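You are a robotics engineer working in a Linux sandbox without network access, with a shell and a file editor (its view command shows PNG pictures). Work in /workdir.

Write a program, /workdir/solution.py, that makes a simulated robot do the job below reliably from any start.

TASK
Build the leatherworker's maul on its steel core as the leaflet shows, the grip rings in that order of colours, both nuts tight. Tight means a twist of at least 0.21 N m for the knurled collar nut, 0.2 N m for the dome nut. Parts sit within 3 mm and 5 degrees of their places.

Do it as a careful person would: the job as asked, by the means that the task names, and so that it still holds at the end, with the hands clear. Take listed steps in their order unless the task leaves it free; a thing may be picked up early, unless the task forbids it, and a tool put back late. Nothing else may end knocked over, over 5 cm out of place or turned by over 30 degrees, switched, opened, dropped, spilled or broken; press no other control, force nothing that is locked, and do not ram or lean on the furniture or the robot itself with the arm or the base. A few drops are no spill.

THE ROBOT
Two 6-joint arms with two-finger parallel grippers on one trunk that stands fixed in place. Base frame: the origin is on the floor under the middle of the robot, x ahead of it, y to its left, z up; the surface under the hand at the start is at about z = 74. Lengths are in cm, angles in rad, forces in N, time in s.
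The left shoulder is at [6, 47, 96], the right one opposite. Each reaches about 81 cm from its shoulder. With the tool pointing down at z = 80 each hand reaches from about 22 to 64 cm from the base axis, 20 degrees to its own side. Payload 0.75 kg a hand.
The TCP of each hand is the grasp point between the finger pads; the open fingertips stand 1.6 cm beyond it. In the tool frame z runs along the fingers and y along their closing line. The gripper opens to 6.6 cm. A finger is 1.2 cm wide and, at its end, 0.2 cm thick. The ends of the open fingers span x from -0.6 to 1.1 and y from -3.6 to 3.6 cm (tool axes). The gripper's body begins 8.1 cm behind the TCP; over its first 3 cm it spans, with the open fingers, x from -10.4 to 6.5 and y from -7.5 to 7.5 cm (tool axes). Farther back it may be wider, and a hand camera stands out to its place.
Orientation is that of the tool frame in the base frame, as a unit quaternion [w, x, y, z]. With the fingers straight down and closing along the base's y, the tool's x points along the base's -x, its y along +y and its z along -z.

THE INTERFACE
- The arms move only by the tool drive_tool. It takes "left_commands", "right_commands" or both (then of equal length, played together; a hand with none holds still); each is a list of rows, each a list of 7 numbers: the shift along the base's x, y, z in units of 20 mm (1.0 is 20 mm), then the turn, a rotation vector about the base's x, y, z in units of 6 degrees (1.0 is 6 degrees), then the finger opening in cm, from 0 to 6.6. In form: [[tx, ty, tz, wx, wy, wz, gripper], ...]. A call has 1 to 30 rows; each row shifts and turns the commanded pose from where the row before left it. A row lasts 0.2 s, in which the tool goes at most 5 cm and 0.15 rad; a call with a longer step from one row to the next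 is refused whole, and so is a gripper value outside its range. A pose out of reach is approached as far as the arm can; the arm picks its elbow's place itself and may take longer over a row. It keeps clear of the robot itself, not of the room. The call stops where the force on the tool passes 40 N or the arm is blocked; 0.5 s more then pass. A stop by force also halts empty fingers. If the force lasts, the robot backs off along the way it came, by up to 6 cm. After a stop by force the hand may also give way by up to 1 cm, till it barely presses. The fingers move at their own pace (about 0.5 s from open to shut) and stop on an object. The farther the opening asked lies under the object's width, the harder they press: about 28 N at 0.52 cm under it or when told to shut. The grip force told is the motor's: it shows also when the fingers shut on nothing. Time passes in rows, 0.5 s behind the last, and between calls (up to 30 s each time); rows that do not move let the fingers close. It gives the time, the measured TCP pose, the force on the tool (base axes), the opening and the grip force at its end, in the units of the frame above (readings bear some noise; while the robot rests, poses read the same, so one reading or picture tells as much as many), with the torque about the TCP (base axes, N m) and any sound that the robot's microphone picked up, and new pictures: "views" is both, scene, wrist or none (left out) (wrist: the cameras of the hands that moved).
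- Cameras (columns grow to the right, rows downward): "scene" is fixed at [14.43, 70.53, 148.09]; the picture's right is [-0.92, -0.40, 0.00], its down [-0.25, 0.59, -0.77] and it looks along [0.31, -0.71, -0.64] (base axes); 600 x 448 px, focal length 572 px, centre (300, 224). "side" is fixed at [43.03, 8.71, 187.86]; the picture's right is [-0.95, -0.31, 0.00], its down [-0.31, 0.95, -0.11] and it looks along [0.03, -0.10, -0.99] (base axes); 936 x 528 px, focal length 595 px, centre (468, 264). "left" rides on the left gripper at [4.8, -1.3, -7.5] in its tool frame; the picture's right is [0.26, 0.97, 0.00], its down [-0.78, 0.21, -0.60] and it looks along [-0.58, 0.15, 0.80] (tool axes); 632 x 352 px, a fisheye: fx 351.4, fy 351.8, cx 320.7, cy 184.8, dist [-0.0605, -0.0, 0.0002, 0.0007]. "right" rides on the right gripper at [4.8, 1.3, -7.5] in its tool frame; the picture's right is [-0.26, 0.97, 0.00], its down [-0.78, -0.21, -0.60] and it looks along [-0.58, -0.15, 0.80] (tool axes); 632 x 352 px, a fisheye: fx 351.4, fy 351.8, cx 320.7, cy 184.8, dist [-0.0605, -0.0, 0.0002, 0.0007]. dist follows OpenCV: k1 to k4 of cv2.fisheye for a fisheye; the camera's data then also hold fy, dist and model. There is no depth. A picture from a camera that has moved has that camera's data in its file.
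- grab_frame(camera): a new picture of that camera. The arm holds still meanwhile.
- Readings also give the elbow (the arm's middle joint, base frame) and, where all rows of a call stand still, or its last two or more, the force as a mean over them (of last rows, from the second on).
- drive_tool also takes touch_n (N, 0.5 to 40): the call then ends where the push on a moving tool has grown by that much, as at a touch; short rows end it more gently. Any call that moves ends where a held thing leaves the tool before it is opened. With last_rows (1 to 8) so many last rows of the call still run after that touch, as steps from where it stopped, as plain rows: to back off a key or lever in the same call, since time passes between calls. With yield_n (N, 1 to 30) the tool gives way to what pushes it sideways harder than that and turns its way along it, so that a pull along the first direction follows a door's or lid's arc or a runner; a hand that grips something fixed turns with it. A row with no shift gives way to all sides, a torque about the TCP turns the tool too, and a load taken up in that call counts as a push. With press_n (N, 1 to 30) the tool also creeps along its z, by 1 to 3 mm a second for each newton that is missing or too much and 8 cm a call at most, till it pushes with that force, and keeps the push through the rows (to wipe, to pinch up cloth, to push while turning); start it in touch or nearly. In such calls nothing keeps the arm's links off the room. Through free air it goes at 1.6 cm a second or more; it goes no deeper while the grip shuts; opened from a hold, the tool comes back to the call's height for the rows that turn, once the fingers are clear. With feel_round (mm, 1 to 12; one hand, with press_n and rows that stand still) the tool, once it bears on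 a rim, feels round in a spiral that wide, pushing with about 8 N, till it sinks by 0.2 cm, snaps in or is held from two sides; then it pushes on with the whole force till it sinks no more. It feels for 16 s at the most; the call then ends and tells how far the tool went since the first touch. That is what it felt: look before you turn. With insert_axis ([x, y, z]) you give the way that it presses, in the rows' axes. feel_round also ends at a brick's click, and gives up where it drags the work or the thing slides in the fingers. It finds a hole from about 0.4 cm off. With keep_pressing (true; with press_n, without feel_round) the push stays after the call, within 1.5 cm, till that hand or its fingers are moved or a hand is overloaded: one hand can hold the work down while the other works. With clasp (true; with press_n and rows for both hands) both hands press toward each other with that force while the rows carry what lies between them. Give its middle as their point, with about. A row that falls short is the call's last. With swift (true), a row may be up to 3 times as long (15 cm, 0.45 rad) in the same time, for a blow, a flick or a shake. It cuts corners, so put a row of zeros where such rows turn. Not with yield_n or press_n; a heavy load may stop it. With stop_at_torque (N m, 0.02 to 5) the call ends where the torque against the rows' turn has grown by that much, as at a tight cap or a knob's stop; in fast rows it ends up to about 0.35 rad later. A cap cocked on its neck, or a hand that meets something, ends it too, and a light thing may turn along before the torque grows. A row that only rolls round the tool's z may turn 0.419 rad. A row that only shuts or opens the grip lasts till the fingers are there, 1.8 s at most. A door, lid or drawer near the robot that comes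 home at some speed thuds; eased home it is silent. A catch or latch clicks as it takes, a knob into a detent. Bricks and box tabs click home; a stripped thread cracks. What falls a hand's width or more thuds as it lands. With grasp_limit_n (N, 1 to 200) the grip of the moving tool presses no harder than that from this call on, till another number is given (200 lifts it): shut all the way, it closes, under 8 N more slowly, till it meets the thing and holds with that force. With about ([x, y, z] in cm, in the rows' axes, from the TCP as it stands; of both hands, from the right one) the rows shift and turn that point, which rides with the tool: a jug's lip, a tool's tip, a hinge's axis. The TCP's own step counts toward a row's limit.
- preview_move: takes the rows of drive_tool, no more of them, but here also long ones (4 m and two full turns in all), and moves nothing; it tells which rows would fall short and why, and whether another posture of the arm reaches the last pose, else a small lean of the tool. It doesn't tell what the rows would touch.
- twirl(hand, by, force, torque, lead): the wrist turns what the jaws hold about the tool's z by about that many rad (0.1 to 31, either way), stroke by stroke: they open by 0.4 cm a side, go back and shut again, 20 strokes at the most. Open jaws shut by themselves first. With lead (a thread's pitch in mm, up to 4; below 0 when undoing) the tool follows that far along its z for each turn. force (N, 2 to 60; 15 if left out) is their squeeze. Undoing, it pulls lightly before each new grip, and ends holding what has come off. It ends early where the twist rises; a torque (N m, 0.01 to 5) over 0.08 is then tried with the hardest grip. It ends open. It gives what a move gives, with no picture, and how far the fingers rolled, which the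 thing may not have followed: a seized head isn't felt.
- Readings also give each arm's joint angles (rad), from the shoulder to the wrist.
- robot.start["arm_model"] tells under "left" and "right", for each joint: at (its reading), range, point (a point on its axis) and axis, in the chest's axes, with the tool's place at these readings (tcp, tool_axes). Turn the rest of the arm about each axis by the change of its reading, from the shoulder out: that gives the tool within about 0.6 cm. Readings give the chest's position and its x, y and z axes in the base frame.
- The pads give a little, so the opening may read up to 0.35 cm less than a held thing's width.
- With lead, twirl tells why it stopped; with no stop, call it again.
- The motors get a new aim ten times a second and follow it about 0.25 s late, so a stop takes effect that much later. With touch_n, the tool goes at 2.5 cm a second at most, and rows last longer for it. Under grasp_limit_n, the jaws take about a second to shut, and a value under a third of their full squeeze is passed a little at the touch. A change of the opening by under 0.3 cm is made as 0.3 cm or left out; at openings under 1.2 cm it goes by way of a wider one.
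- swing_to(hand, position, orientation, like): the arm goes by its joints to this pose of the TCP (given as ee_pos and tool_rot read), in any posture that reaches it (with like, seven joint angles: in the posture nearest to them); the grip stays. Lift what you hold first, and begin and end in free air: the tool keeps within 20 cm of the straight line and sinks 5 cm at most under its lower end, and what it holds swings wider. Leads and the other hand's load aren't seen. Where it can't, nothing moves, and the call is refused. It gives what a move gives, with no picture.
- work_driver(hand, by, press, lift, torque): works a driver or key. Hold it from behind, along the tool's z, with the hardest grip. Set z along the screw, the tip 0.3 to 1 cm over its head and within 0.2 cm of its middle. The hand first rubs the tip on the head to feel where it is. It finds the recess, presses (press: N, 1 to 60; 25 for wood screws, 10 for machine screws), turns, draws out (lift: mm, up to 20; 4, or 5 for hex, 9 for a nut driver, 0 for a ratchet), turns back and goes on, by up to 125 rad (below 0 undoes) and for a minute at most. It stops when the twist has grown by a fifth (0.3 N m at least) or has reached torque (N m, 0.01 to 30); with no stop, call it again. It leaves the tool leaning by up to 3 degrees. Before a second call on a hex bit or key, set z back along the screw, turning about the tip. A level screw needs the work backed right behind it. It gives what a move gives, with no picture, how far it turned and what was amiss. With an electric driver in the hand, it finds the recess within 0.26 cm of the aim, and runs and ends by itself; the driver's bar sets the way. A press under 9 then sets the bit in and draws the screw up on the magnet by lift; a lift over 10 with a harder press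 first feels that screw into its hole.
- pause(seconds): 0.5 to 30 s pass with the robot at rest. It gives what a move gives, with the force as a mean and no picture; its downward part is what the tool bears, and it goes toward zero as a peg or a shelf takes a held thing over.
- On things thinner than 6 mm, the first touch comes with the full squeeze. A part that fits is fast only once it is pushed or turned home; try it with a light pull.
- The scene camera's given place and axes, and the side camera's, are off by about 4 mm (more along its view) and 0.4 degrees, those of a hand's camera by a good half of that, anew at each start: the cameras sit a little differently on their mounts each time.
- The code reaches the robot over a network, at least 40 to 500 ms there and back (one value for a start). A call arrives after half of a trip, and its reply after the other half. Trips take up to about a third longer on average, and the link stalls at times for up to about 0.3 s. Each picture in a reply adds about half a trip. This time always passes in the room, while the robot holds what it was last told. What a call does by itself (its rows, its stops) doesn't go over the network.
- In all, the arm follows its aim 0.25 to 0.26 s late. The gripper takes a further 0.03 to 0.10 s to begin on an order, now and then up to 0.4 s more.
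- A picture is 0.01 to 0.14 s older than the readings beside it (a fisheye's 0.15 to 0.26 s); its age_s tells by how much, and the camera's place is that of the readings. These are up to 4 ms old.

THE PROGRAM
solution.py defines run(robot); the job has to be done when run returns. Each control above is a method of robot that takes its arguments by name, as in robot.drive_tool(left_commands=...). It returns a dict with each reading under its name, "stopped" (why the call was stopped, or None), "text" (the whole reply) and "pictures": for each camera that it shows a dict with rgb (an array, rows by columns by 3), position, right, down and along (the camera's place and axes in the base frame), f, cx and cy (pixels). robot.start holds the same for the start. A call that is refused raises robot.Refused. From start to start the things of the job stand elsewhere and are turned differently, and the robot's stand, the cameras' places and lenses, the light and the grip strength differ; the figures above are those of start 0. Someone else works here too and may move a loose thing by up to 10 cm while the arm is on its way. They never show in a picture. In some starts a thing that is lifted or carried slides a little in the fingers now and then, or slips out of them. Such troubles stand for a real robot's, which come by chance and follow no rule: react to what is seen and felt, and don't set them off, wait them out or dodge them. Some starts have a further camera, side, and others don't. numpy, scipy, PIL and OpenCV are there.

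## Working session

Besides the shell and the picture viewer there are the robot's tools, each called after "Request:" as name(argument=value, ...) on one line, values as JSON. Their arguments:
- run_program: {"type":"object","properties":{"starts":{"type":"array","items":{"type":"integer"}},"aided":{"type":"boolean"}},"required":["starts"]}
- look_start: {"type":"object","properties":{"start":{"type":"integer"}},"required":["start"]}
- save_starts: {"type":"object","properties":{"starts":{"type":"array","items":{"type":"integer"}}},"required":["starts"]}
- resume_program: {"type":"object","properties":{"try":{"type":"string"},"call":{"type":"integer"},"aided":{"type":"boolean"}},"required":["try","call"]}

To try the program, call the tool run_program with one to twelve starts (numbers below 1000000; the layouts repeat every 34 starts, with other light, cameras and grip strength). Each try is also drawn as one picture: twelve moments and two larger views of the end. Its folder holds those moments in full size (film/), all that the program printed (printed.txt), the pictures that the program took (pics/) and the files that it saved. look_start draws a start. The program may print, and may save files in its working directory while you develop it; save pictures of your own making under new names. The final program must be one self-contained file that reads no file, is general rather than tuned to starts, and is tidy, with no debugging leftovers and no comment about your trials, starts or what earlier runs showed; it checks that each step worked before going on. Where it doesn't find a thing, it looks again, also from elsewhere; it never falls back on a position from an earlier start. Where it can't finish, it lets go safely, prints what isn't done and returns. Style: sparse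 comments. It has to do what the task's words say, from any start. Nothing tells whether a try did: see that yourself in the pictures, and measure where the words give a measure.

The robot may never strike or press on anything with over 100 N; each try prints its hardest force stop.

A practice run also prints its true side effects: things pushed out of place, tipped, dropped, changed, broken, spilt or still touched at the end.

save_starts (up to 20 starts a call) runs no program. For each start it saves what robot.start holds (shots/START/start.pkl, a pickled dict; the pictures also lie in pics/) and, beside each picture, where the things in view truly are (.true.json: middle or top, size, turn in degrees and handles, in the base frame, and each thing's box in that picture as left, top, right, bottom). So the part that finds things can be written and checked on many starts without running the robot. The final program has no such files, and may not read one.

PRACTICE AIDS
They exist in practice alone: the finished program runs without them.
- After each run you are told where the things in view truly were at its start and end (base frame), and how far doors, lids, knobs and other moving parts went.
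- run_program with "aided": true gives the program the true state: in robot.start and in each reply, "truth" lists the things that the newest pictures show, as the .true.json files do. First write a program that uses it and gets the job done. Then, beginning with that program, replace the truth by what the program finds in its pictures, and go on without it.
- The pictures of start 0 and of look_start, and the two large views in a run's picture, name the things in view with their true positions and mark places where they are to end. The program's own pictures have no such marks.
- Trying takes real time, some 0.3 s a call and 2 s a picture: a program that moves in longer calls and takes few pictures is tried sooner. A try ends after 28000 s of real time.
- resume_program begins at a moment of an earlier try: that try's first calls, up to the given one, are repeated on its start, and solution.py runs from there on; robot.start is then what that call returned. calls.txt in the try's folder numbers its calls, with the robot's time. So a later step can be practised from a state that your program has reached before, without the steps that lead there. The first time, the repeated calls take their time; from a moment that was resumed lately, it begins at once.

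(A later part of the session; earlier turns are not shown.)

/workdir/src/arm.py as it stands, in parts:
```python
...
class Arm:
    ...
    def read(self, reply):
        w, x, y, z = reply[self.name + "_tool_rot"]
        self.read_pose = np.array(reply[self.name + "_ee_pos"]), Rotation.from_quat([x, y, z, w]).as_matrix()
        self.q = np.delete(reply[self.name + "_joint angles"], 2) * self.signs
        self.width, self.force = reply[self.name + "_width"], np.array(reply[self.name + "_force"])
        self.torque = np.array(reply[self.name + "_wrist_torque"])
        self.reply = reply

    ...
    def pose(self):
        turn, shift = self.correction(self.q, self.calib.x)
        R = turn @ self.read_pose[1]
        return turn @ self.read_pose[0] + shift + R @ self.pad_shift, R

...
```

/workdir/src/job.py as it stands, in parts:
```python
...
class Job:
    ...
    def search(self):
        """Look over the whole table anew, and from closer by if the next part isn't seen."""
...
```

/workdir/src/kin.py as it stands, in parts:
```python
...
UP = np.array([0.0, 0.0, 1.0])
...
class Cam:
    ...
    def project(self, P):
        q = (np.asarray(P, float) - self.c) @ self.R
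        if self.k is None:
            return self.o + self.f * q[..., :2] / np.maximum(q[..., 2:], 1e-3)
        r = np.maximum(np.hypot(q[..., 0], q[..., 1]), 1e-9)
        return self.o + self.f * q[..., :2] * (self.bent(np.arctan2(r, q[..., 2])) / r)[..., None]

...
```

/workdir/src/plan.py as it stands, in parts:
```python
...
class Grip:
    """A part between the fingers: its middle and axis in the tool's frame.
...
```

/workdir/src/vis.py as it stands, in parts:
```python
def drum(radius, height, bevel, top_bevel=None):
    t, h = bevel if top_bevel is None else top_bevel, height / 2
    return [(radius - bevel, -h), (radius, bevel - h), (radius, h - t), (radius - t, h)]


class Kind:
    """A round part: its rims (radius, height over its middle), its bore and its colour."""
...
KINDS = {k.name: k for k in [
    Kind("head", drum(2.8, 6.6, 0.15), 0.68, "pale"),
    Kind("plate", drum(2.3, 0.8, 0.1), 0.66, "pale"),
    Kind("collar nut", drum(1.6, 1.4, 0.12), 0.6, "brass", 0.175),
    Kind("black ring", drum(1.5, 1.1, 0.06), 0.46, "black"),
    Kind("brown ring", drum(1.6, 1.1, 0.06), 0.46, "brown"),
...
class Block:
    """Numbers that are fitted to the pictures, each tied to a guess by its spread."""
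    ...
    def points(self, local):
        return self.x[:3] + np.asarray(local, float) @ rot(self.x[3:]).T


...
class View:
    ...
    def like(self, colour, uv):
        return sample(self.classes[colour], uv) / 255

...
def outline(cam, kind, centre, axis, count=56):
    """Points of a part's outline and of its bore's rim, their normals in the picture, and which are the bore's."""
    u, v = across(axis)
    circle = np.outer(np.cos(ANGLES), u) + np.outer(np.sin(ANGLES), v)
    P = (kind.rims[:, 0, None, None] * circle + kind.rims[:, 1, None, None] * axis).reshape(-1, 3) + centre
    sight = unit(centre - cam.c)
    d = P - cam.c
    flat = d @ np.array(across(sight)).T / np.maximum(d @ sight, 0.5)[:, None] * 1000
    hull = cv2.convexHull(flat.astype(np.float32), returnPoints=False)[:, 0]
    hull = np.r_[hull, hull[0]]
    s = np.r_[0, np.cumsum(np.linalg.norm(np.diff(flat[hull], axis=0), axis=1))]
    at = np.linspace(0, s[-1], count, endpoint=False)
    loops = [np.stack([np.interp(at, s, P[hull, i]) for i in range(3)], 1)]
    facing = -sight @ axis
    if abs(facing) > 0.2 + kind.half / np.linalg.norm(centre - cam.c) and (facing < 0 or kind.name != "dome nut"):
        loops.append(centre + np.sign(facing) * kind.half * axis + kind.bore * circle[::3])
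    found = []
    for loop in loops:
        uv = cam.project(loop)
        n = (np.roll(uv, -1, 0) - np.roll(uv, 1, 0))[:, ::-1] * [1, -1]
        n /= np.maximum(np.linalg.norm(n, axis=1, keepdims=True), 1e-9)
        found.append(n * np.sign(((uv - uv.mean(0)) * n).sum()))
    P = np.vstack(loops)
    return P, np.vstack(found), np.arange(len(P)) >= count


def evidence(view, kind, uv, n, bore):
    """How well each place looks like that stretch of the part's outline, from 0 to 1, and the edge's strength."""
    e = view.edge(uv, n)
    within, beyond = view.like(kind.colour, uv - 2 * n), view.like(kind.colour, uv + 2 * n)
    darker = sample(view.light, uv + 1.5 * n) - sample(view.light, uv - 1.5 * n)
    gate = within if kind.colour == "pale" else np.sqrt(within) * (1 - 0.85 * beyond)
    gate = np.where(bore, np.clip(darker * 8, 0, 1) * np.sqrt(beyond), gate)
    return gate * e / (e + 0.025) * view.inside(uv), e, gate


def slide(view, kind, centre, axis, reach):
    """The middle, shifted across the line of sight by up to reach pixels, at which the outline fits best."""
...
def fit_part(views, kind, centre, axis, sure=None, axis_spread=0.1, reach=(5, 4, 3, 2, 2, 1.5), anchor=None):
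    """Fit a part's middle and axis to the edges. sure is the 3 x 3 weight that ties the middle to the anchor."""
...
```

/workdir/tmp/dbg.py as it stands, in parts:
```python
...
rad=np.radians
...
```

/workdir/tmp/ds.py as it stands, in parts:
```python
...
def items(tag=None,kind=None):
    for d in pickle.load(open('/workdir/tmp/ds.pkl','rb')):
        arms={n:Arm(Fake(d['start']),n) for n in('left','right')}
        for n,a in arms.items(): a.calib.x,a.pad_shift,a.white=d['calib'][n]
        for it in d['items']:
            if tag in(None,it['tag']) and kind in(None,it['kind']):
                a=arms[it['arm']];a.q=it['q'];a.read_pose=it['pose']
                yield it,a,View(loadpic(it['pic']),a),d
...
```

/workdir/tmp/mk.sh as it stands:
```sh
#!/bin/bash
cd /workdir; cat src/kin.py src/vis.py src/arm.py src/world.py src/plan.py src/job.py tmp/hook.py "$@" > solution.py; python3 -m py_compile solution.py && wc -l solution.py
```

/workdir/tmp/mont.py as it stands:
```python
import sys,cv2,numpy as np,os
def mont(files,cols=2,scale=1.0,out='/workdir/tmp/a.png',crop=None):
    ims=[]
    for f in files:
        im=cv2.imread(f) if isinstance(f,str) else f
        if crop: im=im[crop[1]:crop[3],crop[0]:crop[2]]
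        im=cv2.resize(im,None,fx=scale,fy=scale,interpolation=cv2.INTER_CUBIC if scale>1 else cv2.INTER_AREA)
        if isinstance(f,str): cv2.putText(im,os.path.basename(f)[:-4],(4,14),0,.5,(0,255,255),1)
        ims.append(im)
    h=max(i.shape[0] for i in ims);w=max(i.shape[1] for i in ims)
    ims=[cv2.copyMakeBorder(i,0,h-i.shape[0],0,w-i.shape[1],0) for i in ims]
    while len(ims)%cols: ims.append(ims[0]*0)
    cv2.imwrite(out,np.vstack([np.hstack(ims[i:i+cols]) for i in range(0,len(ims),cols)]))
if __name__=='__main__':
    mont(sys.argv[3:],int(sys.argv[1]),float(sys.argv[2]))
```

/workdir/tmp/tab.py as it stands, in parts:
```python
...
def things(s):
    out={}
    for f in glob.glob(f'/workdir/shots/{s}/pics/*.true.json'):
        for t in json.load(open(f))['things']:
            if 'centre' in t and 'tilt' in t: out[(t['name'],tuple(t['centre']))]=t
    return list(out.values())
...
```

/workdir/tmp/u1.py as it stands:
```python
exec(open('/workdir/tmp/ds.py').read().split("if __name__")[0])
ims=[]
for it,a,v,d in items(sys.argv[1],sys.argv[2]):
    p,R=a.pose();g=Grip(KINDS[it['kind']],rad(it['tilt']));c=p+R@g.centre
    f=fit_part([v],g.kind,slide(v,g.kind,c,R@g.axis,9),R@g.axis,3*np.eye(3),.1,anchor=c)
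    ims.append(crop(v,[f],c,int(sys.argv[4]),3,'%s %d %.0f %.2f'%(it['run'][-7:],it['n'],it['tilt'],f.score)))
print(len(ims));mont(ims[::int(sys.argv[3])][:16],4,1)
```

View /workdir/tmp/a.png

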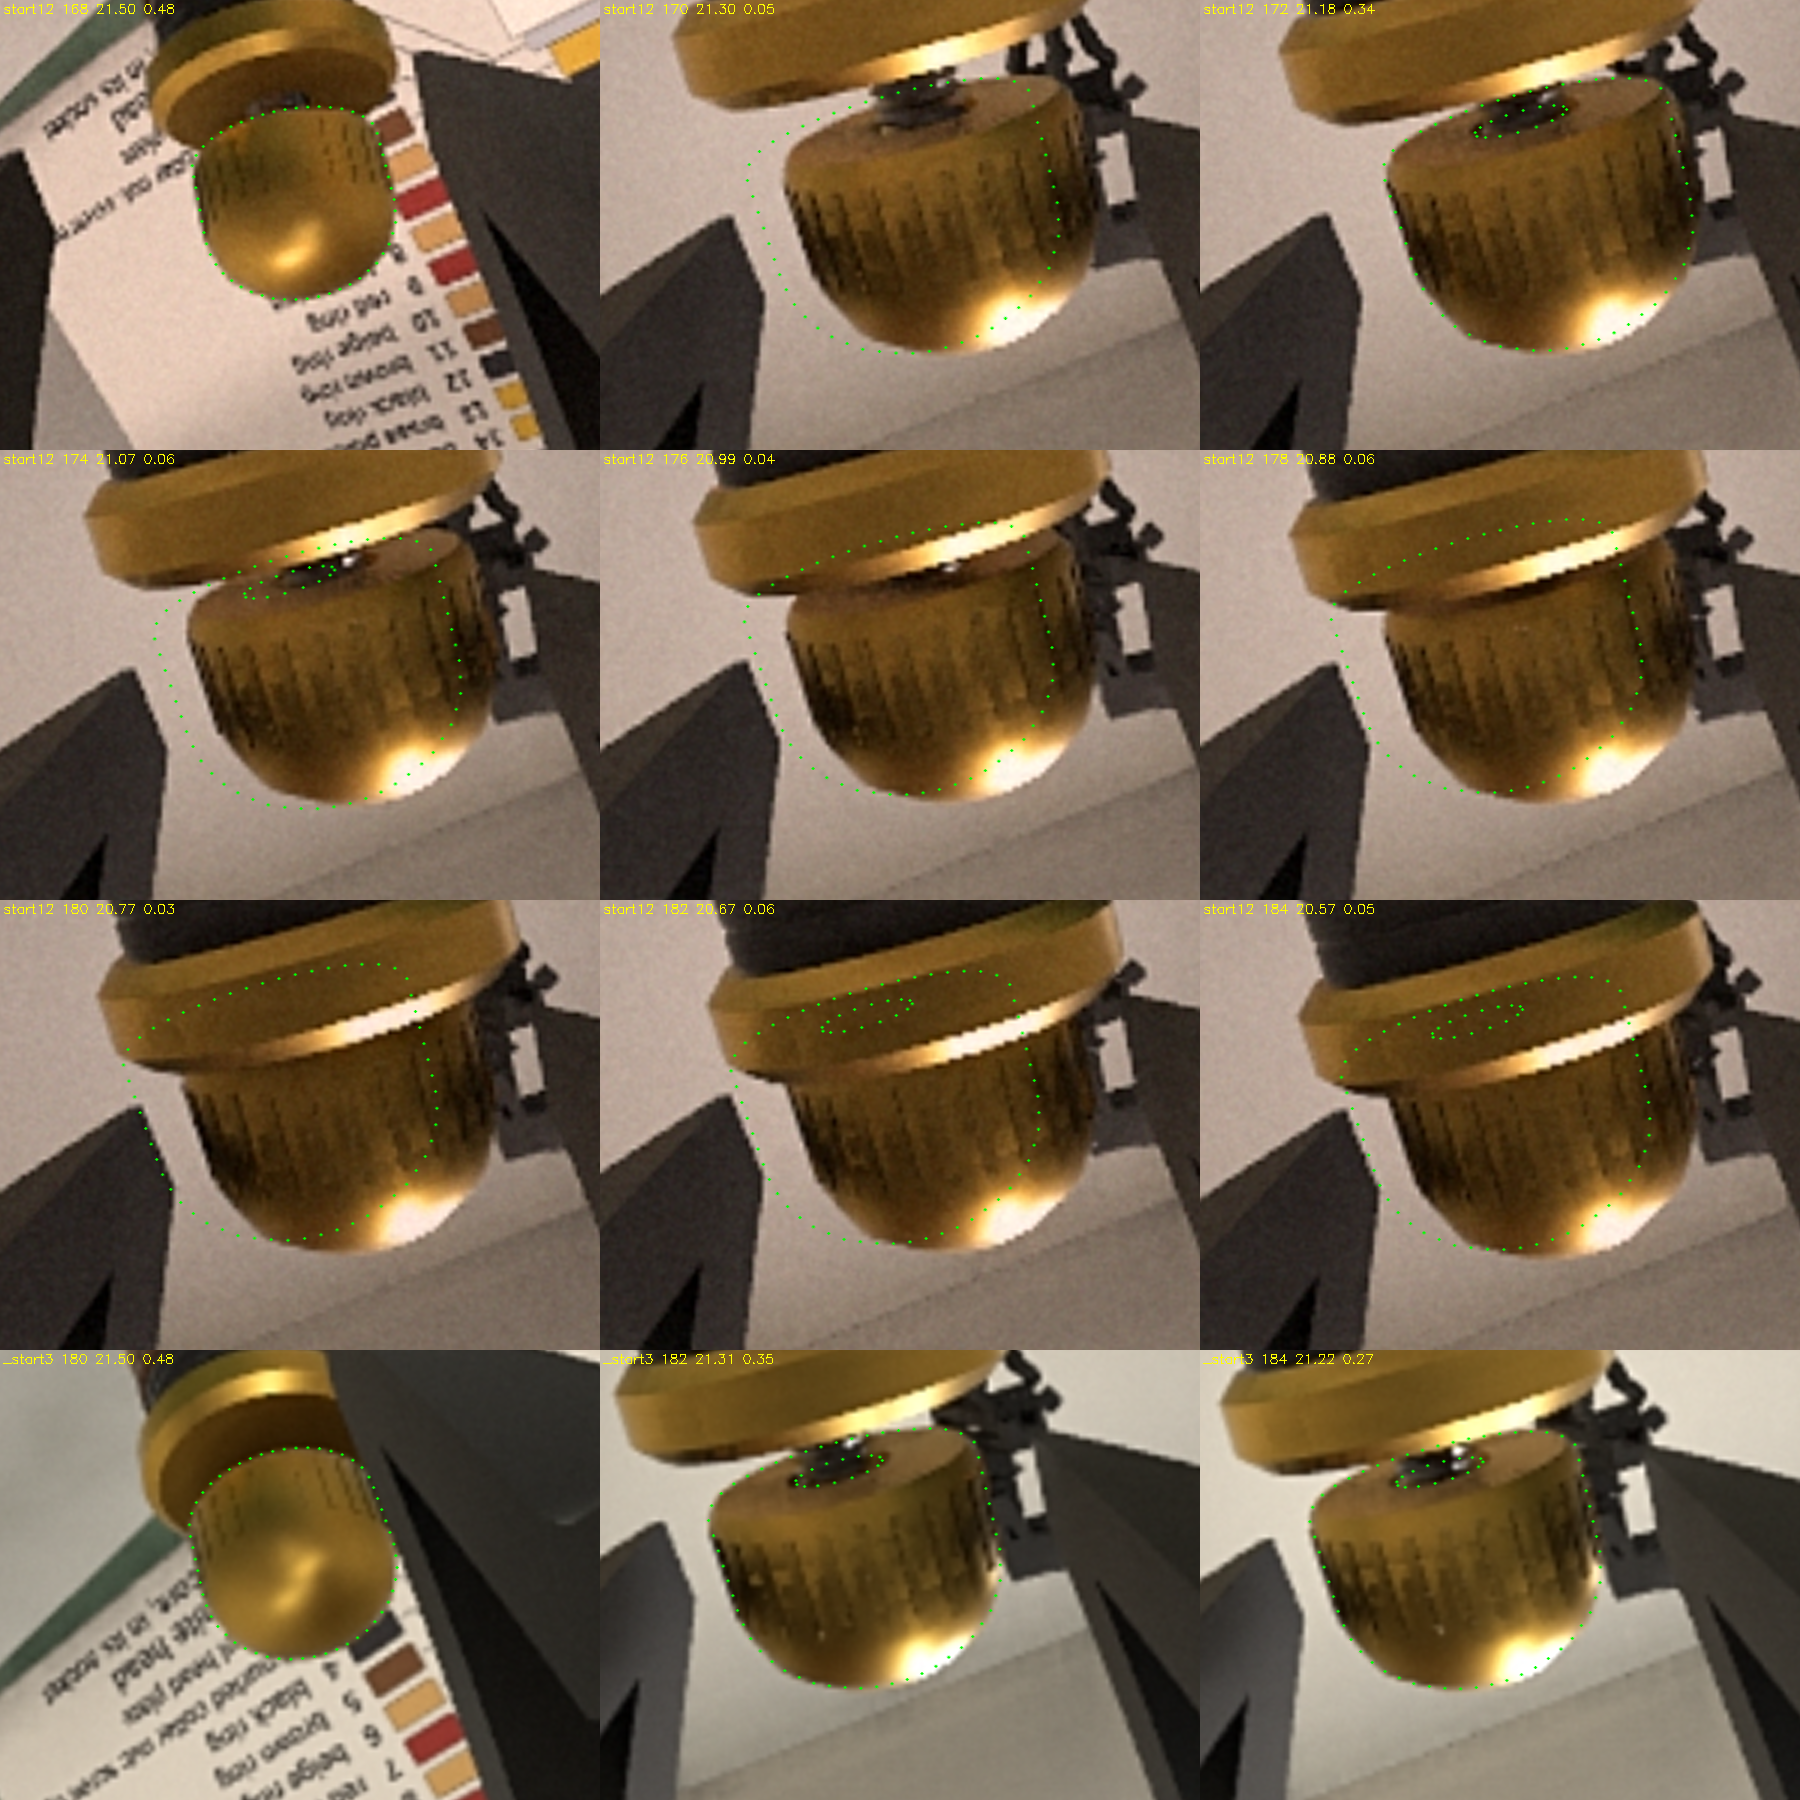

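```bash
cd /workdir; python3 - <<'EOF'
import re
s=open('src/vis.py').read()
s=s.replace('''        loops.append(centre + np.sign(facing) * kind.half * axis + kind.bore * circle[::3])
    found = []
    for loop in loops:
        uv = cam.project(loop)
        n = (np.roll(uv, -1, 0) - np.roll(uv, 1, 0))[:, ::-1] * [1, -1]
        n /= np.maximum(np.linalg.norm(n, axis=1, keepdims=True), 1e-9)
        found.append(n * np.sign(((uv - uv.mean(0)) * n).sum()))
    P = np.vstack(loops)
    return P, np.vstack(found), np.arange(len(P)) >= count
''','''        face = centre + np.sign(facing) * kind.half * axis
        loops.append((face + kind.bore * circle[::3], np.full(16, True), True))
        if kind.name == "plate":
            loops.append((face + kind.rims[0, 0] * circle, circle @ (cam.c - face) > kind.radius + 1, False))
    found = []
    for loop, keep, bore in loops:
        uv = cam.project(loop)
        n = (np.roll(uv, -1, 0) - np.roll(uv, 1, 0))[:, ::-1] * [1, -1]
        n /= np.maximum(np.linalg.norm(n, axis=1, keepdims=True), 1e-9)
        found.append((loop[keep], n[keep] * np.sign(((uv - uv.mean(0)) * n).sum()), np.full(keep.sum(), bore)))
    return [np.concatenate(column) for column in zip(*found)]
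''')
s=s.replace('''    loops = [np.stack([np.interp(at, s, P[hull, i]) for i in range(3)], 1)]
''','''    loops = [(np.stack([np.interp(at, s, P[hull, i]) for i in range(3)], 1), np.full(count, True), False)]
''')
s=s.replace('''    """Points of a part's outline and of its bore's rim, their normals in the picture, and which are the bore's."""''','''    """Points of a part's outline and of its bore's rim, their normals in the picture, and which are the bore's.

    The plate's side is a mirror that may vanish against the table, so the near rim of its face counts too.
    """''')
s=s.replace('''    gate = within if kind.colour == "pale" else np.sqrt(within) * (1 - 0.85 * beyond)
''','''    if kind.name == "plate":
        within, beyond = (x + 0.7 * view.like("black", uv + d * n) for x, d in ((within, -2), (beyond, 2)))
        within, darker = within + 0.6 * view.like("mat", uv - 2 * n), abs(darker)
    gate = within if kind.colour == "pale" else np.sqrt(within) * (1 - 0.85 * beyond)
''')
open('src/vis.py','w').write(s)
EOF
cat > tmp/u3.py <<'EOF'
exec(open('/workdir/tmp/ds.py').read().split("if __name__")[0])
name=sys.argv[1]
def dome(b,h0,p,top): return [(1.3-b,-1.05),(1.3,b-1.05)]+[(1.3*np.cos(a)**p,h0+(top-h0)*np.sin(a)**p) for a in np.linspace(0,1.5,7)]
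MK={'plate':(lambda b,bore:(drum(2.3,.8,b),bore),[.1,.66]),'pommel':(lambda b,t,bore:(drum(1.8,.9,b,t),bore),[.06,.22,.45]),
 'collar nut':(lambda b,r,bore:(drum(r,1.4,b),bore),[.12,1.6,.6]),'head':(lambda b,bore:(drum(2.8,6.6,b),bore),[.15,.68]),
 'dome nut':(lambda b,h0,p,top,bore:(dome(b,h0,p,top),bore),[.06,.05,1,1.05,.42])}
mk,x=MK[name];x=np.array(x,float);k=KINDS[name];D=[]
for it,a,v,d in items(None,name):
    if it['tag']=='held':
        p,R=a.pose();g=Grip(k,rad(it['tilt']));c=p+R@g.centre;ax=R@g.axis
        f=fit_part([v],k,slide(v,k,c,ax,15),ax,3*np.eye(3),.03,anchor=c)
    elif it['tag']=='seat':
        foot=float(re.search(r' ([\d.]+) \[',it['line'])[1]);c=Block(d['core'],[1]*6).points((foot+k.half)*UP)
        f=fit_part([v],k,slide(v,k,c,UP,20),UP,np.eye(3),.002,anchor=c)
    else: continue
    if f.score>.2: D.append((v,f,it['tag']))
D=D[::max(1,len(D)//36)]
def sc(x):
    r,b=mk(*x);kk=Kind(k.name,r,b,k.colour);kk.half=k.half
    return np.mean([fit_part([v],kk,f.centre,f.axis,np.eye(3)*2,.03,(3,2,1.5)).score for v,f,t in D])
best=sc(x);print(name,len(D),x,best)
for st in (.06,.06,.03,.03,.015):
    for i in range(len(x)):
        for s in(1,-1):
            while True:
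                y=x.copy();y[i]+=s*st;v=sc(y) if i or y[i]>0 else 0
                if v>best+1e-4: best,x=v,y
                else: break
print(name,np.round(x,3).tolist(),best)
EOF
(for k in plate pommel head; do python3 tmp/u3.py "$k"; done) & (for k in "dome nut" "collar nut"; do python3 tmp/u3.py "$k"; done); wait
```

```text
plate 42 [0.1  0.66] 0.593341635650746
plate [0.07, 0.645] 0.6054863515694844
dome nut 47 [0.06 0.05 1.   1.05 0.42] 0.32235230923115543
dome nut [0.06, -0.07, 0.985, 1.05, 0.45] 0.3293561829475578
pommel 14 [0.06 0.22 0.45] 0.45773815039565247
pommel [0.21, 0.205, 0.45] 0.5393562050650121
head 53 [0.15 0.68] 0.561733130290117
head [0.165, 0.65] 0.5635286617032599
collar nut 58 [0.12 1.6  0.6 ] 0.44848683998002037
collar nut [0.12, 1.675, 0.63] 0.46308662510030546
```

```bash
cd /workdir; python3 - <<'EOF'
exec(open('/workdir/tmp/dbg.py').read())
for t in things(12): print(t['name'],t.get('size'))
EOF
sed -i 's/^ .dome nut.:(lambda.*$/ "dome nut":(lambda b,r,h0,r1,r2,r3,top,bore:([(r-b,-1.05),(r,b-1.05),(r,h0),(r1,.45),(r2,.8),(r3,1.0),(.05,top)],bore),[.06,1.3,0,1.17,.84,.4,1.05,.45])}/; s/if f.score>.2:/if f.score>.29:/' tmp/u3.py; python3 tmp/u3.py "dome nut"; python3 tmp/u1.py held "collar nut" 2 85
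```

```text
maul head [5.6, 5.6, 6.6]
head plate [4.6, 4.6, 0.8]
leather grip ring [3.0, 3.0, 1.1]
leather grip ring [3.2, 3.2, 1.1]
leather grip ring [3.4, 3.4, 1.1]
leather grip ring [3.4, 3.4, 1.1]
leather grip ring [3.4, 3.4, 1.1]
leather grip ring [3.4, 3.4, 1.1]
leather grip ring [3.4, 3.4, 1.1]
leather grip ring [3.2, 3.2, 1.1]
leather grip ring [3.0, 3.0, 1.1]
brass pommel [3.6, 3.6, 0.9]
knurled collar nut [3.2, 3.2, 1.4]
dome nut [2.6, 2.6, 2.1]
maul core [5.2, 6.0, 21.6]
maul board [76.0, 28.0, 1.9]
dome nut 23 [0.06 1.3  0.   1.17 0.84 0.4  1.05 0.45] 0.3919296744680569
dome nut [0.12, 1.315, 0.0, 1.17, 0.84, 0.31, 1.05, 0.51] 0.40739343765682895
20
```

View /workdir/tmp/a.png

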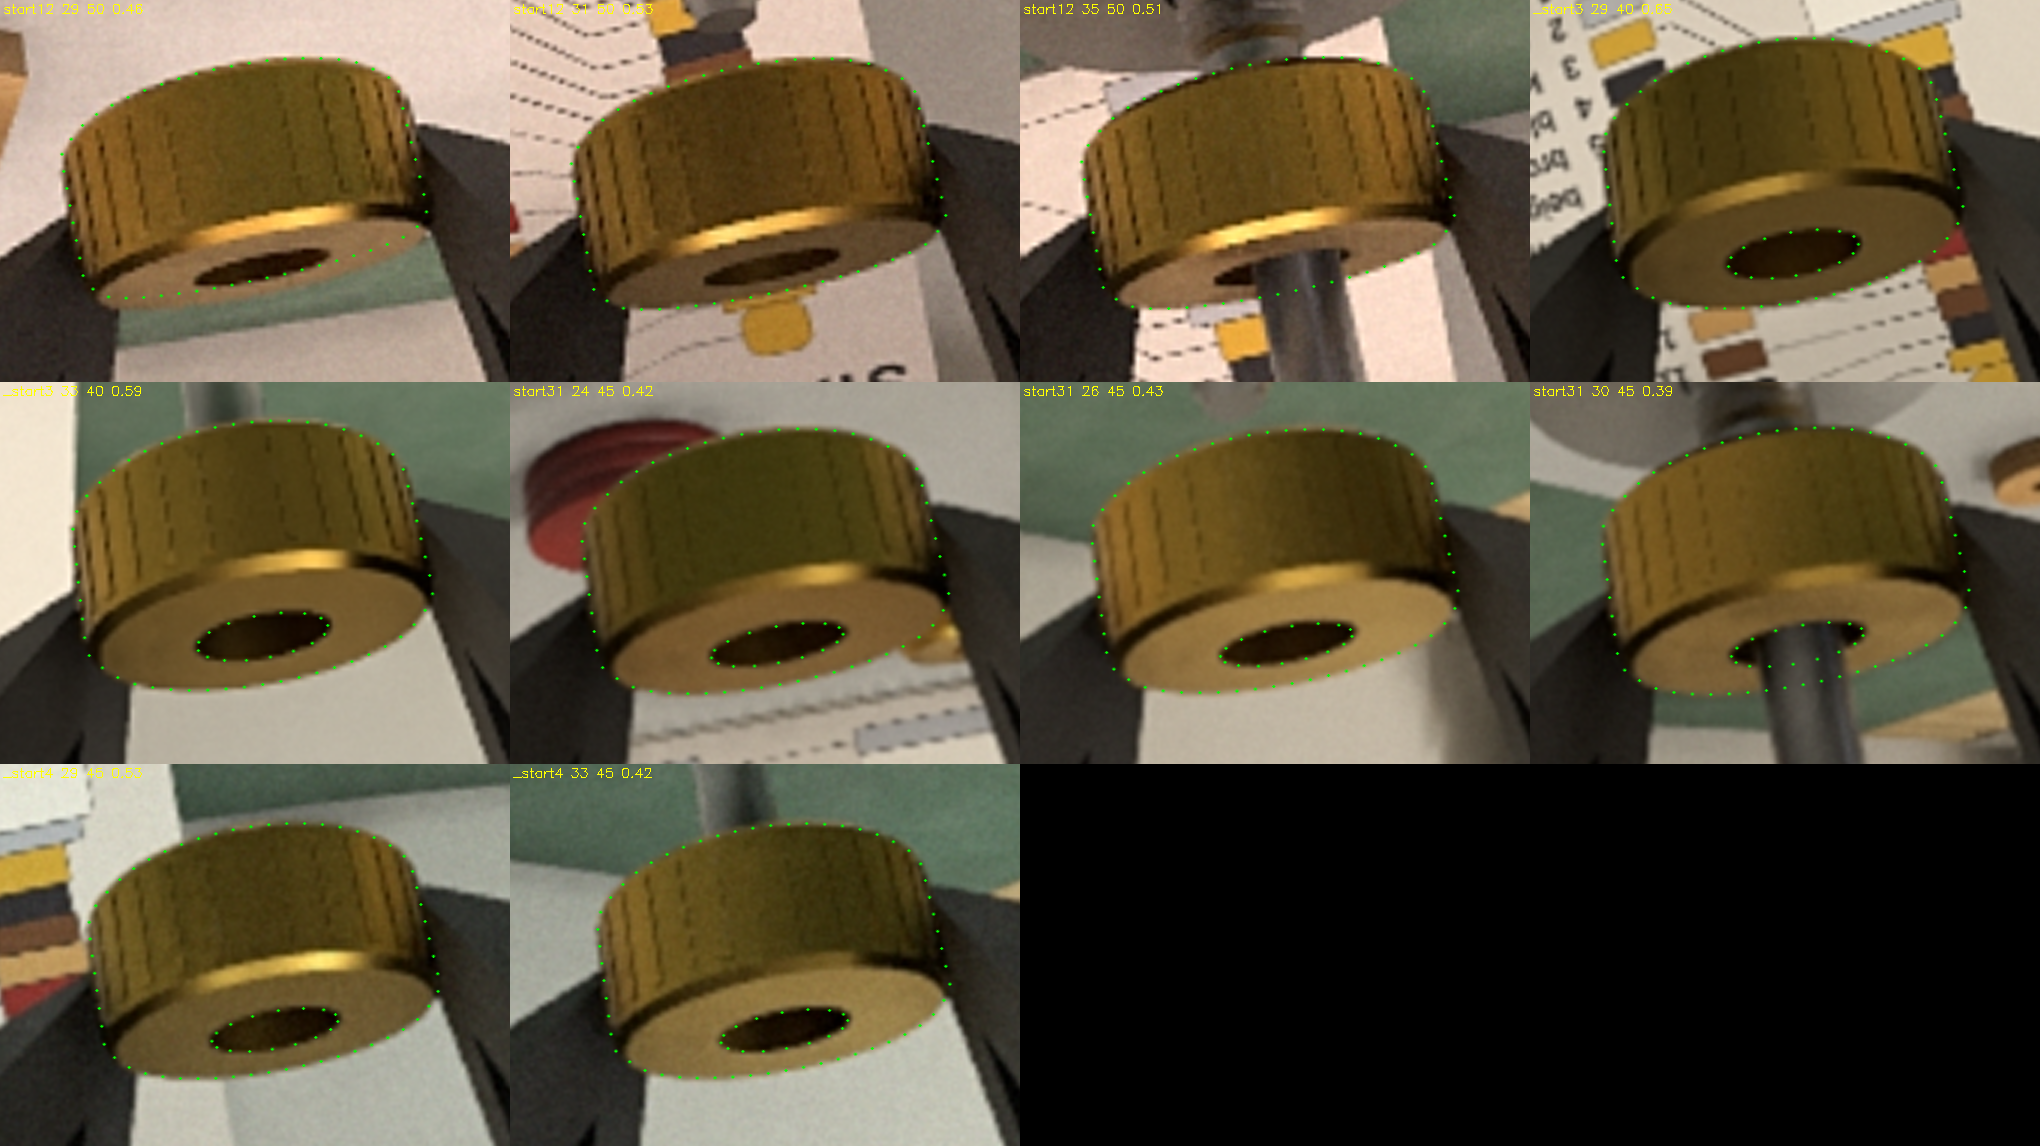

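```bash
cd /workdir; awk '/fetch dome/{f=1} f' runs/009_start3/log.txt | grep -v "^   \[\|stock" | cut -c1-170 | awk '/^      T/{ if ($0 !~ /nut/ ) next } {print}' | head -135 | grep -v "ring.*ring" | cut -c1-150
```

```text
fetch dome nut [ 42.61 -14.53  76.25] [-0. -0.  1.] right True 1.68 1209.4
      T [ 35.67 -15.9   85.21] [('nut', [42.7, -14.5, 76.2], 0, 152.0), ('ring', [50.9, -13.5, 86.6], 0, -1.0)]
      T [ 33.94 -11.7   82.87] [('nut', [42.7, -14.5, 76.2], 0, 152.0), ('plate', [51.0, -13.5, 83.2], 0, 116.0)]
identify dome nut right [ 42.56 -14.53  76.32] [ 0.06 -0.01  1.  ] [0.59 0.67] [(array([ 0., -0.,  1.]), np.float64(0.55)), (array([ 0.1, -0. ,  1. ])
fetch dome nut [ 42.56 -14.53  76.32] [ 0.06 -0.01  1.  ] right True 1.66 1214.5
 at None [-0.01 -0.05 -0.02] [ 0.2 -0.3  1.5] 30.0 [ 0.78  0.57  1.87 -0.56  0.31  1.02]
 width 2.5 [-0.02  0.05 -0.01] 33.1
      T [ 42.53 -14.48  80.9 ] [('nut', [42.6, -14.5, 79.8], 0, 152.0), ('head', [51.0, -13.5, 79.5], 0, 15.0)]
 held [0.14 0.   0.05] [ 3.09 -3.46 -1.79] 0.5 [0.75] 2.5 1
      T [ 50.75 -13.65 100.96] [('nut', [50.7, -13.5, 99.9], 2, 128.0), ('pommel', [50.9, -13.5, 95.3], 0, 151.0)]
 held [-0.04 -0.    0.01] [-0.35 -0.4   0.15] 0.51 [0.71] 2.5 1
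      T [ 50.92 -13.6   99.95] [('nut', [50.9, -13.6, 98.9], 2, 169.0), ('pommel', [50.9, -13.5, 95.3], 0, 151.0)]
 held [ 0.05  0.02 -0.1 ] [  0.46 -12.9   -1.03] 0.31 [0.77] 2.5 6
 tip [0 0] [ 50.87 -13.6   96.8 ] [0. 0. 0.]
 over False (0, 0) 0.0 [0.6  0.53 1.07 0.11 1.24 0.03]
  sink [-0.01 -0.02  0.31] [-6.18  0.74 -2.4 ]
  sink [0.   0.01 0.08] [-5.84  0.86 -1.6 ]
  sink [0.02 0.01 0.08] [-1.76  0.81  0.2 ]
  sink [ 0.07 -0.01 -0.24] [-0.92  0.44  0.  ]
  sink [ 0.16 -0.06 -0.31] [-3.5  -0.01  1.7 ]
  sink [ 0.16 -0.07 -0.31] [0.36 0.48 6.2 ]
  sink [ 0.2  -0.07 -0.31] [-5.1  -0.32  2.9 ]
  sink [ 0.2  -0.06 -0.31] [-1.96 -0.29  6.5 ]
  sink [ 0.23 -0.05 -0.31] [-6.2   0.38  7.3 ]
      T [ 51.32 -13.44  98.61] [('nut', [51.0, -13.5, 97.6], 0, 168.0), ('pommel', [51.0, -13.5, 95.3], 0, 151.0)]
 held [-0.22  0.07  0.  ] [ -0.07 -12.26  -0.86] 0.31 [0.71] 2.54 4
 in [ 0.37  0.01 -0.22] [-5.2 -3.4  7.3]
MISHAP Traceback (most recent call last):
  File "solution.py", line 1445, in engage
    self.line(arm, *planner.on_core(held, CORE_TOP + 1.1, yaw), pace=0.8, still=2)
    ~~~~~~~~~^^^^^^^^^^^^^^^^^^^^^^^^^^^^^^^^^^^^^^^^^^^^^^^^^^^^^^^^^^^^^^^^^^^^^
  File "solution.py", line 1215, in line
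    raise Mishap(f"a place is out of the {arm.name} arm's reach")
<run_path>.Mishap: a place is out of the right arm's reach

      T [ 51.62 -27.43  80.69] [('nut', [51.1, -27.6, 79.8], 14, 151.0), ('head', [51.0, -13.5, 79.5], 0, 15.0)]
 held [ 0.02 -0.07 -0.07] [-0.53  1.22  0.09] 0.29 [0.73] 2.52 1
 put [ 51.   -27.58  76.25] None [0.08 0.03 0.23] [1.7 0.2 9.5]
      T [ 23.97 -39.92  99.97] [('pommel', [50.9, -13.5, 95.3], 0, 150.0), ('nut', [51.0, -27.5, 76.2], 0, 155.0)]
      T [ 39.95 -41.94 101.05] [('nut', [51.0, -27.5, 76.2], 0, 155.0), ('pommel', [50.9, -13.5, 95.3], 0, 150.0)]
      T [ 31.01 -32.93  90.07] [('nut', [51.0, -27.5, 76.2], 0, 155.0), ('ring', [51.0, -13.5, 89.9], 0, 104.0)]
fetch dome nut [ 50.84 -27.61  76.25] [ 0. -0.  1.] right True 1.69 1325.6
      T [ 43.64 -26.84  84.95] [('nut', [51.0, -27.5, 76.2], 0, 155.0), ('nut', [51.0, -13.5, 84.3], 0, -82.0)]
      T [ 52.04 -28.14  83.49] [('nut', [51.0, -27.5, 76.2], 0, 155.0), ('nut', [51.0, -13.5, 84.3], 0, -82.0)]
identify dome nut right [ 50.91 -27.62  76.22] [ 0.08 -0.    1.  ] [0.54 0.52] [(array([ 0., -0.,  1.]), np.float64(0.53)), (array([ 0.1, -0. ,  1. ])
fetch dome nut [ 50.91 -27.62  76.22] [ 0.08 -0.    1.  ] right True 1.58 1333.0
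 at None [-0.   -0.05 -0.04] [-2.6 -1.2  1.5] 30.0 [ 0.47  0.59  1.84 -0.52  0.37  1.01]
 width 2.5 [ 0.1  -0.1  -0.04] 33.3
      T [ 50.97 -27.74  80.64] [('nut', [50.9, -27.7, 79.7], 1, 154.0), ('head', [51.0, -13.5, 79.5], 0, 15.0)]
 held [-0.05  0.    0.11] [ 2.06 -4.18 -1.19] 0.41 [0.73] 2.5 1
      T [ 50.97 -13.76 100.86] [('nut', [50.8, -13.6, 99.9], 1, 151.0), ('pommel', [50.9, -13.5, 95.3], 0, 150.0)]
 held [ 0.04 -0.01 -0.02] [-0.06  0.38  0.05] 0.43 [0.73] 2.5 1
      T [ 50.95 -13.6   99.88] [('nut', [50.8, -13.6, 98.9], 1, -169.0), ('pommel', [50.9, -13.5, 95.3], 0, 150.0)]
 held [ 0.06  0.02 -0.05] [ -0.19 -13.54  -0.51] 0.3 [0.7] 2.5 6
 tip [0 0] [ 50.87 -13.6   96.8 ] [0. 0. 0.]
 over False (0, 0) 0.0 [0.61 0.54 1.05 0.08 1.26 0.04]
  sink [-0.06  0.04  0.24] [-7.4   0.28 -2.3 ]
  sink [-0.05  0.05  0.23] [-3.12  0.33 -1.6 ]
  sink [0.05 0.07 0.07] [-7.64 -0.04 -0.5 ]
  sink [0.1  0.08 0.02] [-1.18 -1.24  1.1 ]
  sink [ 0.11  0.09 -0.19] [-2.72  0.03  0.2 ]
  sink [ 0.15  0.08 -0.2 ] [-1.83 -1.63  2.8 ]
  sink [ 0.23  0.06 -0.22] [-2.6  -0.81  4.5 ]
  sink [ 0.26  0.06 -0.23] [-1.02 -0.36  7.7 ]
      T [ 51.34 -13.25  98.58] [('nut', [51.1, -13.4, 97.6], 5, -169.0), ('pommel', [51.0, -13.5, 95.3], 0, 150.0)]
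 held [-0.08  0.    0.02] [ 0.56  1.35 -0.07] 0.28 [0.71] 2.5 1
 in [ 0.32  0.05 -0.21] [-0.6 -0.9  7.7]
      T [ 51.23 -13.45  99.81] [('nut', [50.9, -13.6, 98.9], 8, -170.0), ('pommel', [50.9, -13.5, 95.3], 0, 150.0)]
 held [ 0.05  0.   -0.01] [-0.11  1.56  0.11] 0.29 [0.7] 2.5 1
 tip [0 0] [ 50.87 -13.6   96.8 ] [0. 0. 0.]
 over False (0.14, 0) 0.0 [0.61 0.58 0.96 0.08 1.35 0.04]
  sink [0.05 0.11 0.57] [8.6  0.83 1.1 ]
  sink [0.02 0.1  0.3 ] [ 2.58 -0.05  1.4 ]
  sink [-0.06  0.16  0.09] [-5.24  0.16  0.  ]
  sink [-0.02  0.17  0.08] [-1.4 -0.2  3.2]
  sink [0.   0.18 0.08] [-4.88 -0.36  2.6 ]
  sink [ 0.07  0.12 -0.22] [-4.64 -1.54  2.4 ]
  sink [ 0.14  0.06 -0.25] [-3.62 -1.17  4.6 ]
  sink [ 0.16  0.06 -0.26] [-0.12 -0.16  6.4 ]
  sink [ 0.16  0.03 -0.36] [-6.92 -0.58  7.  ]
      T [ 51.37 -13.27  98.45] [('nut', [51.0, -13.5, 97.5], 0, -172.0), ('pommel', [50.9, -13.5, 95.3], 0, 150.0)]
 held [-0.11  0.04  0.02] [ 0.84  0.14 -0.23] 0.32 [0.75] 2.5 1
 in [ 0.16  0.05 -0.3 ] [-2.4 -2.7 10.4]
 start 10 None [ 0.11 -0.14  0.06] [-1.3 -1.5  0.9] [-0.33  0.15  0.01]
 start 10 None [-0.03 -0.1   0.06] [-6.8 -5.5 -0.4] [-0.23  0.17  0.06]
      T [ 46.94 -11.92  99.57] [('nut', [51.0, -13.5, 97.5], 0, 114.0), ('pommel', [51.0, -13.5, 95.3], 0, 150.0)]
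 foot dome nut 21.5 [ 0.05  0.02 -0.13] 0.48 [0.82]
sweep 80.0 [ 75. -75.]
      T [ 51.36 -14.54  98.19] [('nut', [51.0, -13.5, 97.5], 0, 114.0), ('pommel', [51.0, -13.5, 95.3], 0, 150.0)]
 foot dome nut 21.37 [-0.01  0.   -0.01] 0.31 [0.81]
0 foot 21.36 True w 2.47 33.1 [-3.9 -0.8  0.1] [ 0.04  0.05 -0.09] 1416.8
     None [0.1  0.02 0.02] [-0.25 -0.03 -0.11] [-2.7 -6.2  1.7] [-0.08 -0.02  0.11] 2.47 []
      T [ 51.27 -14.54  97.81] [('nut', [51.0, -13.5, 97.5], 0, -36.0), ('pommel', [51.0, -13.5, 95.3], 0, 150.0)]
 foot dome nut 21.31 [-0.    0.03 -0.  ] 0.35 [0.85]
1 foot 21.31 True w 2.47 32.9 [6.  0.9 1. ] [0.05 0.04 0.05] 1430.8
     None [ 0.03 -0.07 -0.03] [ 0.03 -0.06  0.31] [-3.4 -5.1  1.1] [-0.01 -0.05  0.14] 2.47 []
      T [ 51.26 -14.57  97.88] [('nut', [51.0, -13.5, 97.4], 0, 174.0), ('pommel', [51.0, -13.5, 95.3], 0, 149.0)]
 foot dome nut 21.26 [-0.02  0.06  0.02] 0.33 [0.89]
2 foot 21.27 True w 2.5 33.2 [-0.6 -0.2  2.5] [0.04 0.02 0.  ] 1443.4
     None [ 0.01  0.07 -0.07] [-0.1   0.33  0.25] [-3.2 -5.2 -0.7] [-0.11  0.    0.14] 2.5 []
      T [ 51.25 -14.6   97.91] [('nut', [51.0, -13.5, 97.4], 0, 26.0), ('pommel', [51.0, -13.5, 95.3], 0, 149.0)]
 foot dome nut 21.22 [0.01 0.08 0.02] 0.28 [0.96]
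3 foot 21.23 True w 2.5 32.5 [ 0.3 -1.5  2.5] [-0.02  0.02  0.01] 1458.2
     None [ 0.01 -0.05 -0.  ] [-0.15  0.27 -0.08] [-2.  -5.4  0.8] [-0.03 -0.03  0.13] 2.5 []
      T [ 51.29 -14.59  97.8 ] [('nut', [51.0, -13.5, 97.3], 0, -124.0), ('pommel', [51.0, -13.5, 95.3], 0, 149.0)]
 foot dome nut 21.18 [-0.03  0.05  0.01] 0.29 [0.85]
4 foot 21.18 True w 2.52 32.8 [ 2.9 -0.9  2.7] [-0.08 -0.02  0.05] 1472.2
     None [-0.04  0.02 -0.08] [-0.34  0.16  0.09] [-3.  -5.2  0.8] [0.02 0.07 0.13] 2.52 []
      T [ 51.24 -14.6   97.81] [('nut', [51.0, -13.5, 97.3], 0, 86.0), ('pommel', [51.0, -13.5, 95.3], 0, 149.0)]
 foot dome nut 21.13 [-0.01  0.04 -0.02] 0.26 [0.88]
5 foot 21.12 True w 2.5 33.2 [-6.1 -1.7 -0.2] [-0.04 -0.02  0.03] 1486.2
     None [-0.08 -0.1   0.03] [-0.17 -0.07 -0.01] [-3.1 -4.9  0.8] [-0.07  0.12  0.16] 2.5 []
      T [ 51.26 -14.72  97.8 ] [('nut', [51.0, -13.5, 97.2], 0, -64.0), ('pommel', [51.0, -13.5, 95.3], 0, 150.0)]
 foot dome nut 21.06 [-0.01  0.23  0.09] 0.23 [1.]
6 foot 21.06 True w 2.5 33.5 [-5.7 -2.1  1.1] [0.03 0.04 0.06] 1500.1
     None [-0.04 -0.12  0.04] [-0.12 -0.01  0.33] [-3.1 -5.4  0.9] [-0.04  0.07  0.11] 2.5 []
      T [ 51.3  -14.69  97.7 ] [('nut', [51.0, -13.5, 97.2], 0, 147.0), ('pommel', [51.0, -13.4, 95.3], 0, 149.0)]
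 foot dome nut 21.01 [-0.07  0.15  0.05] 0.22 [0.96]
7 foot 21.01 True w 2.47 33.4 [-5.  -2.2  1.5] [0.04 0.06 0.01] 1513.7
     None [-0.02 -0.06 -0.04] [-0.18  0.11  0.08] [-3.2 -4.9  0. ] [-0.02  0.12  0.13] 2.47 []
      T [ 51.24 -14.67  97.65] [('nut', [51.0, -13.5, 97.1], 0, -2.0), ('pommel', [51.0, -13.5, 95.3], 0, 150.0)]
 foot dome nut 20.96 [-0.02  0.05  0.2 ] 0.18 [1.]
8 foot 20.96 True w 2.5 32.7 [-6.5 -2.1  0.7] [-0.01  0.   -0.03] 1527.5
     None [-0.04 -0.04  0.02] [-0.41 -0.08  0.27] [-2.5 -4.6  0.2] [-0.01  0.05  0.15] 2.5 []
      T [ 51.25 -14.67  97.63] [('nut', [51.0, -13.5, 97.1], 0, -152.0), ('pommel', [51.0, -13.5, 95.3], 0, 154.0)]
 foot dome nut 20.91 [-0.01  0.02  0.2 ] 0.16 [0.94]
9 foot 20.91 True w 2.5 32.6 [-6.6 -1.7  0.5] [-0.02 -0.02 -0.04] 1541.5
     None [ 0.02 -0.12  0.04] [-0.09  0.17 -0.02] [-2.8 -4.5  0.9] [0.1  0.05 0.12] 2.5 []
      T [ 51.34 -14.74  97.49] [('nut', [51.0, -13.5, 97.0], 0, 60.0), ('pommel', [51.0, -13.5, 95.3], 0, 154.0)]
 foot dome nut 20.86 [-0.    0.09 -0.05] 0.17 [0.96]
10 foot 20.86 True w 2.5 32.7 [-4.9 -2.1  0.7] [0.02 0.04 0.04] 1555.2
     None [ 0.09 -0.13  0.05] [-0.27  0.14  0.01] [-3.1 -5.8  0.9] [-0.04 -0.03  0.16] 2.5 []
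      T [ 51.32 -14.7   97.5 ] [('nut', [51.0, -13.5, 97.0], 0, -90.0), ('pommel', [51.0, -13.5, 95.3], 0, 155.0)]
 foot dome nut 20.8 [-0.    0.   -0.02] 0.22 [0.9]
11 foot 20.8 True w 2.5 33.1 [-1.9  0.   0.5] [ 0.05 -0.07 -0.11] 1570.3
```

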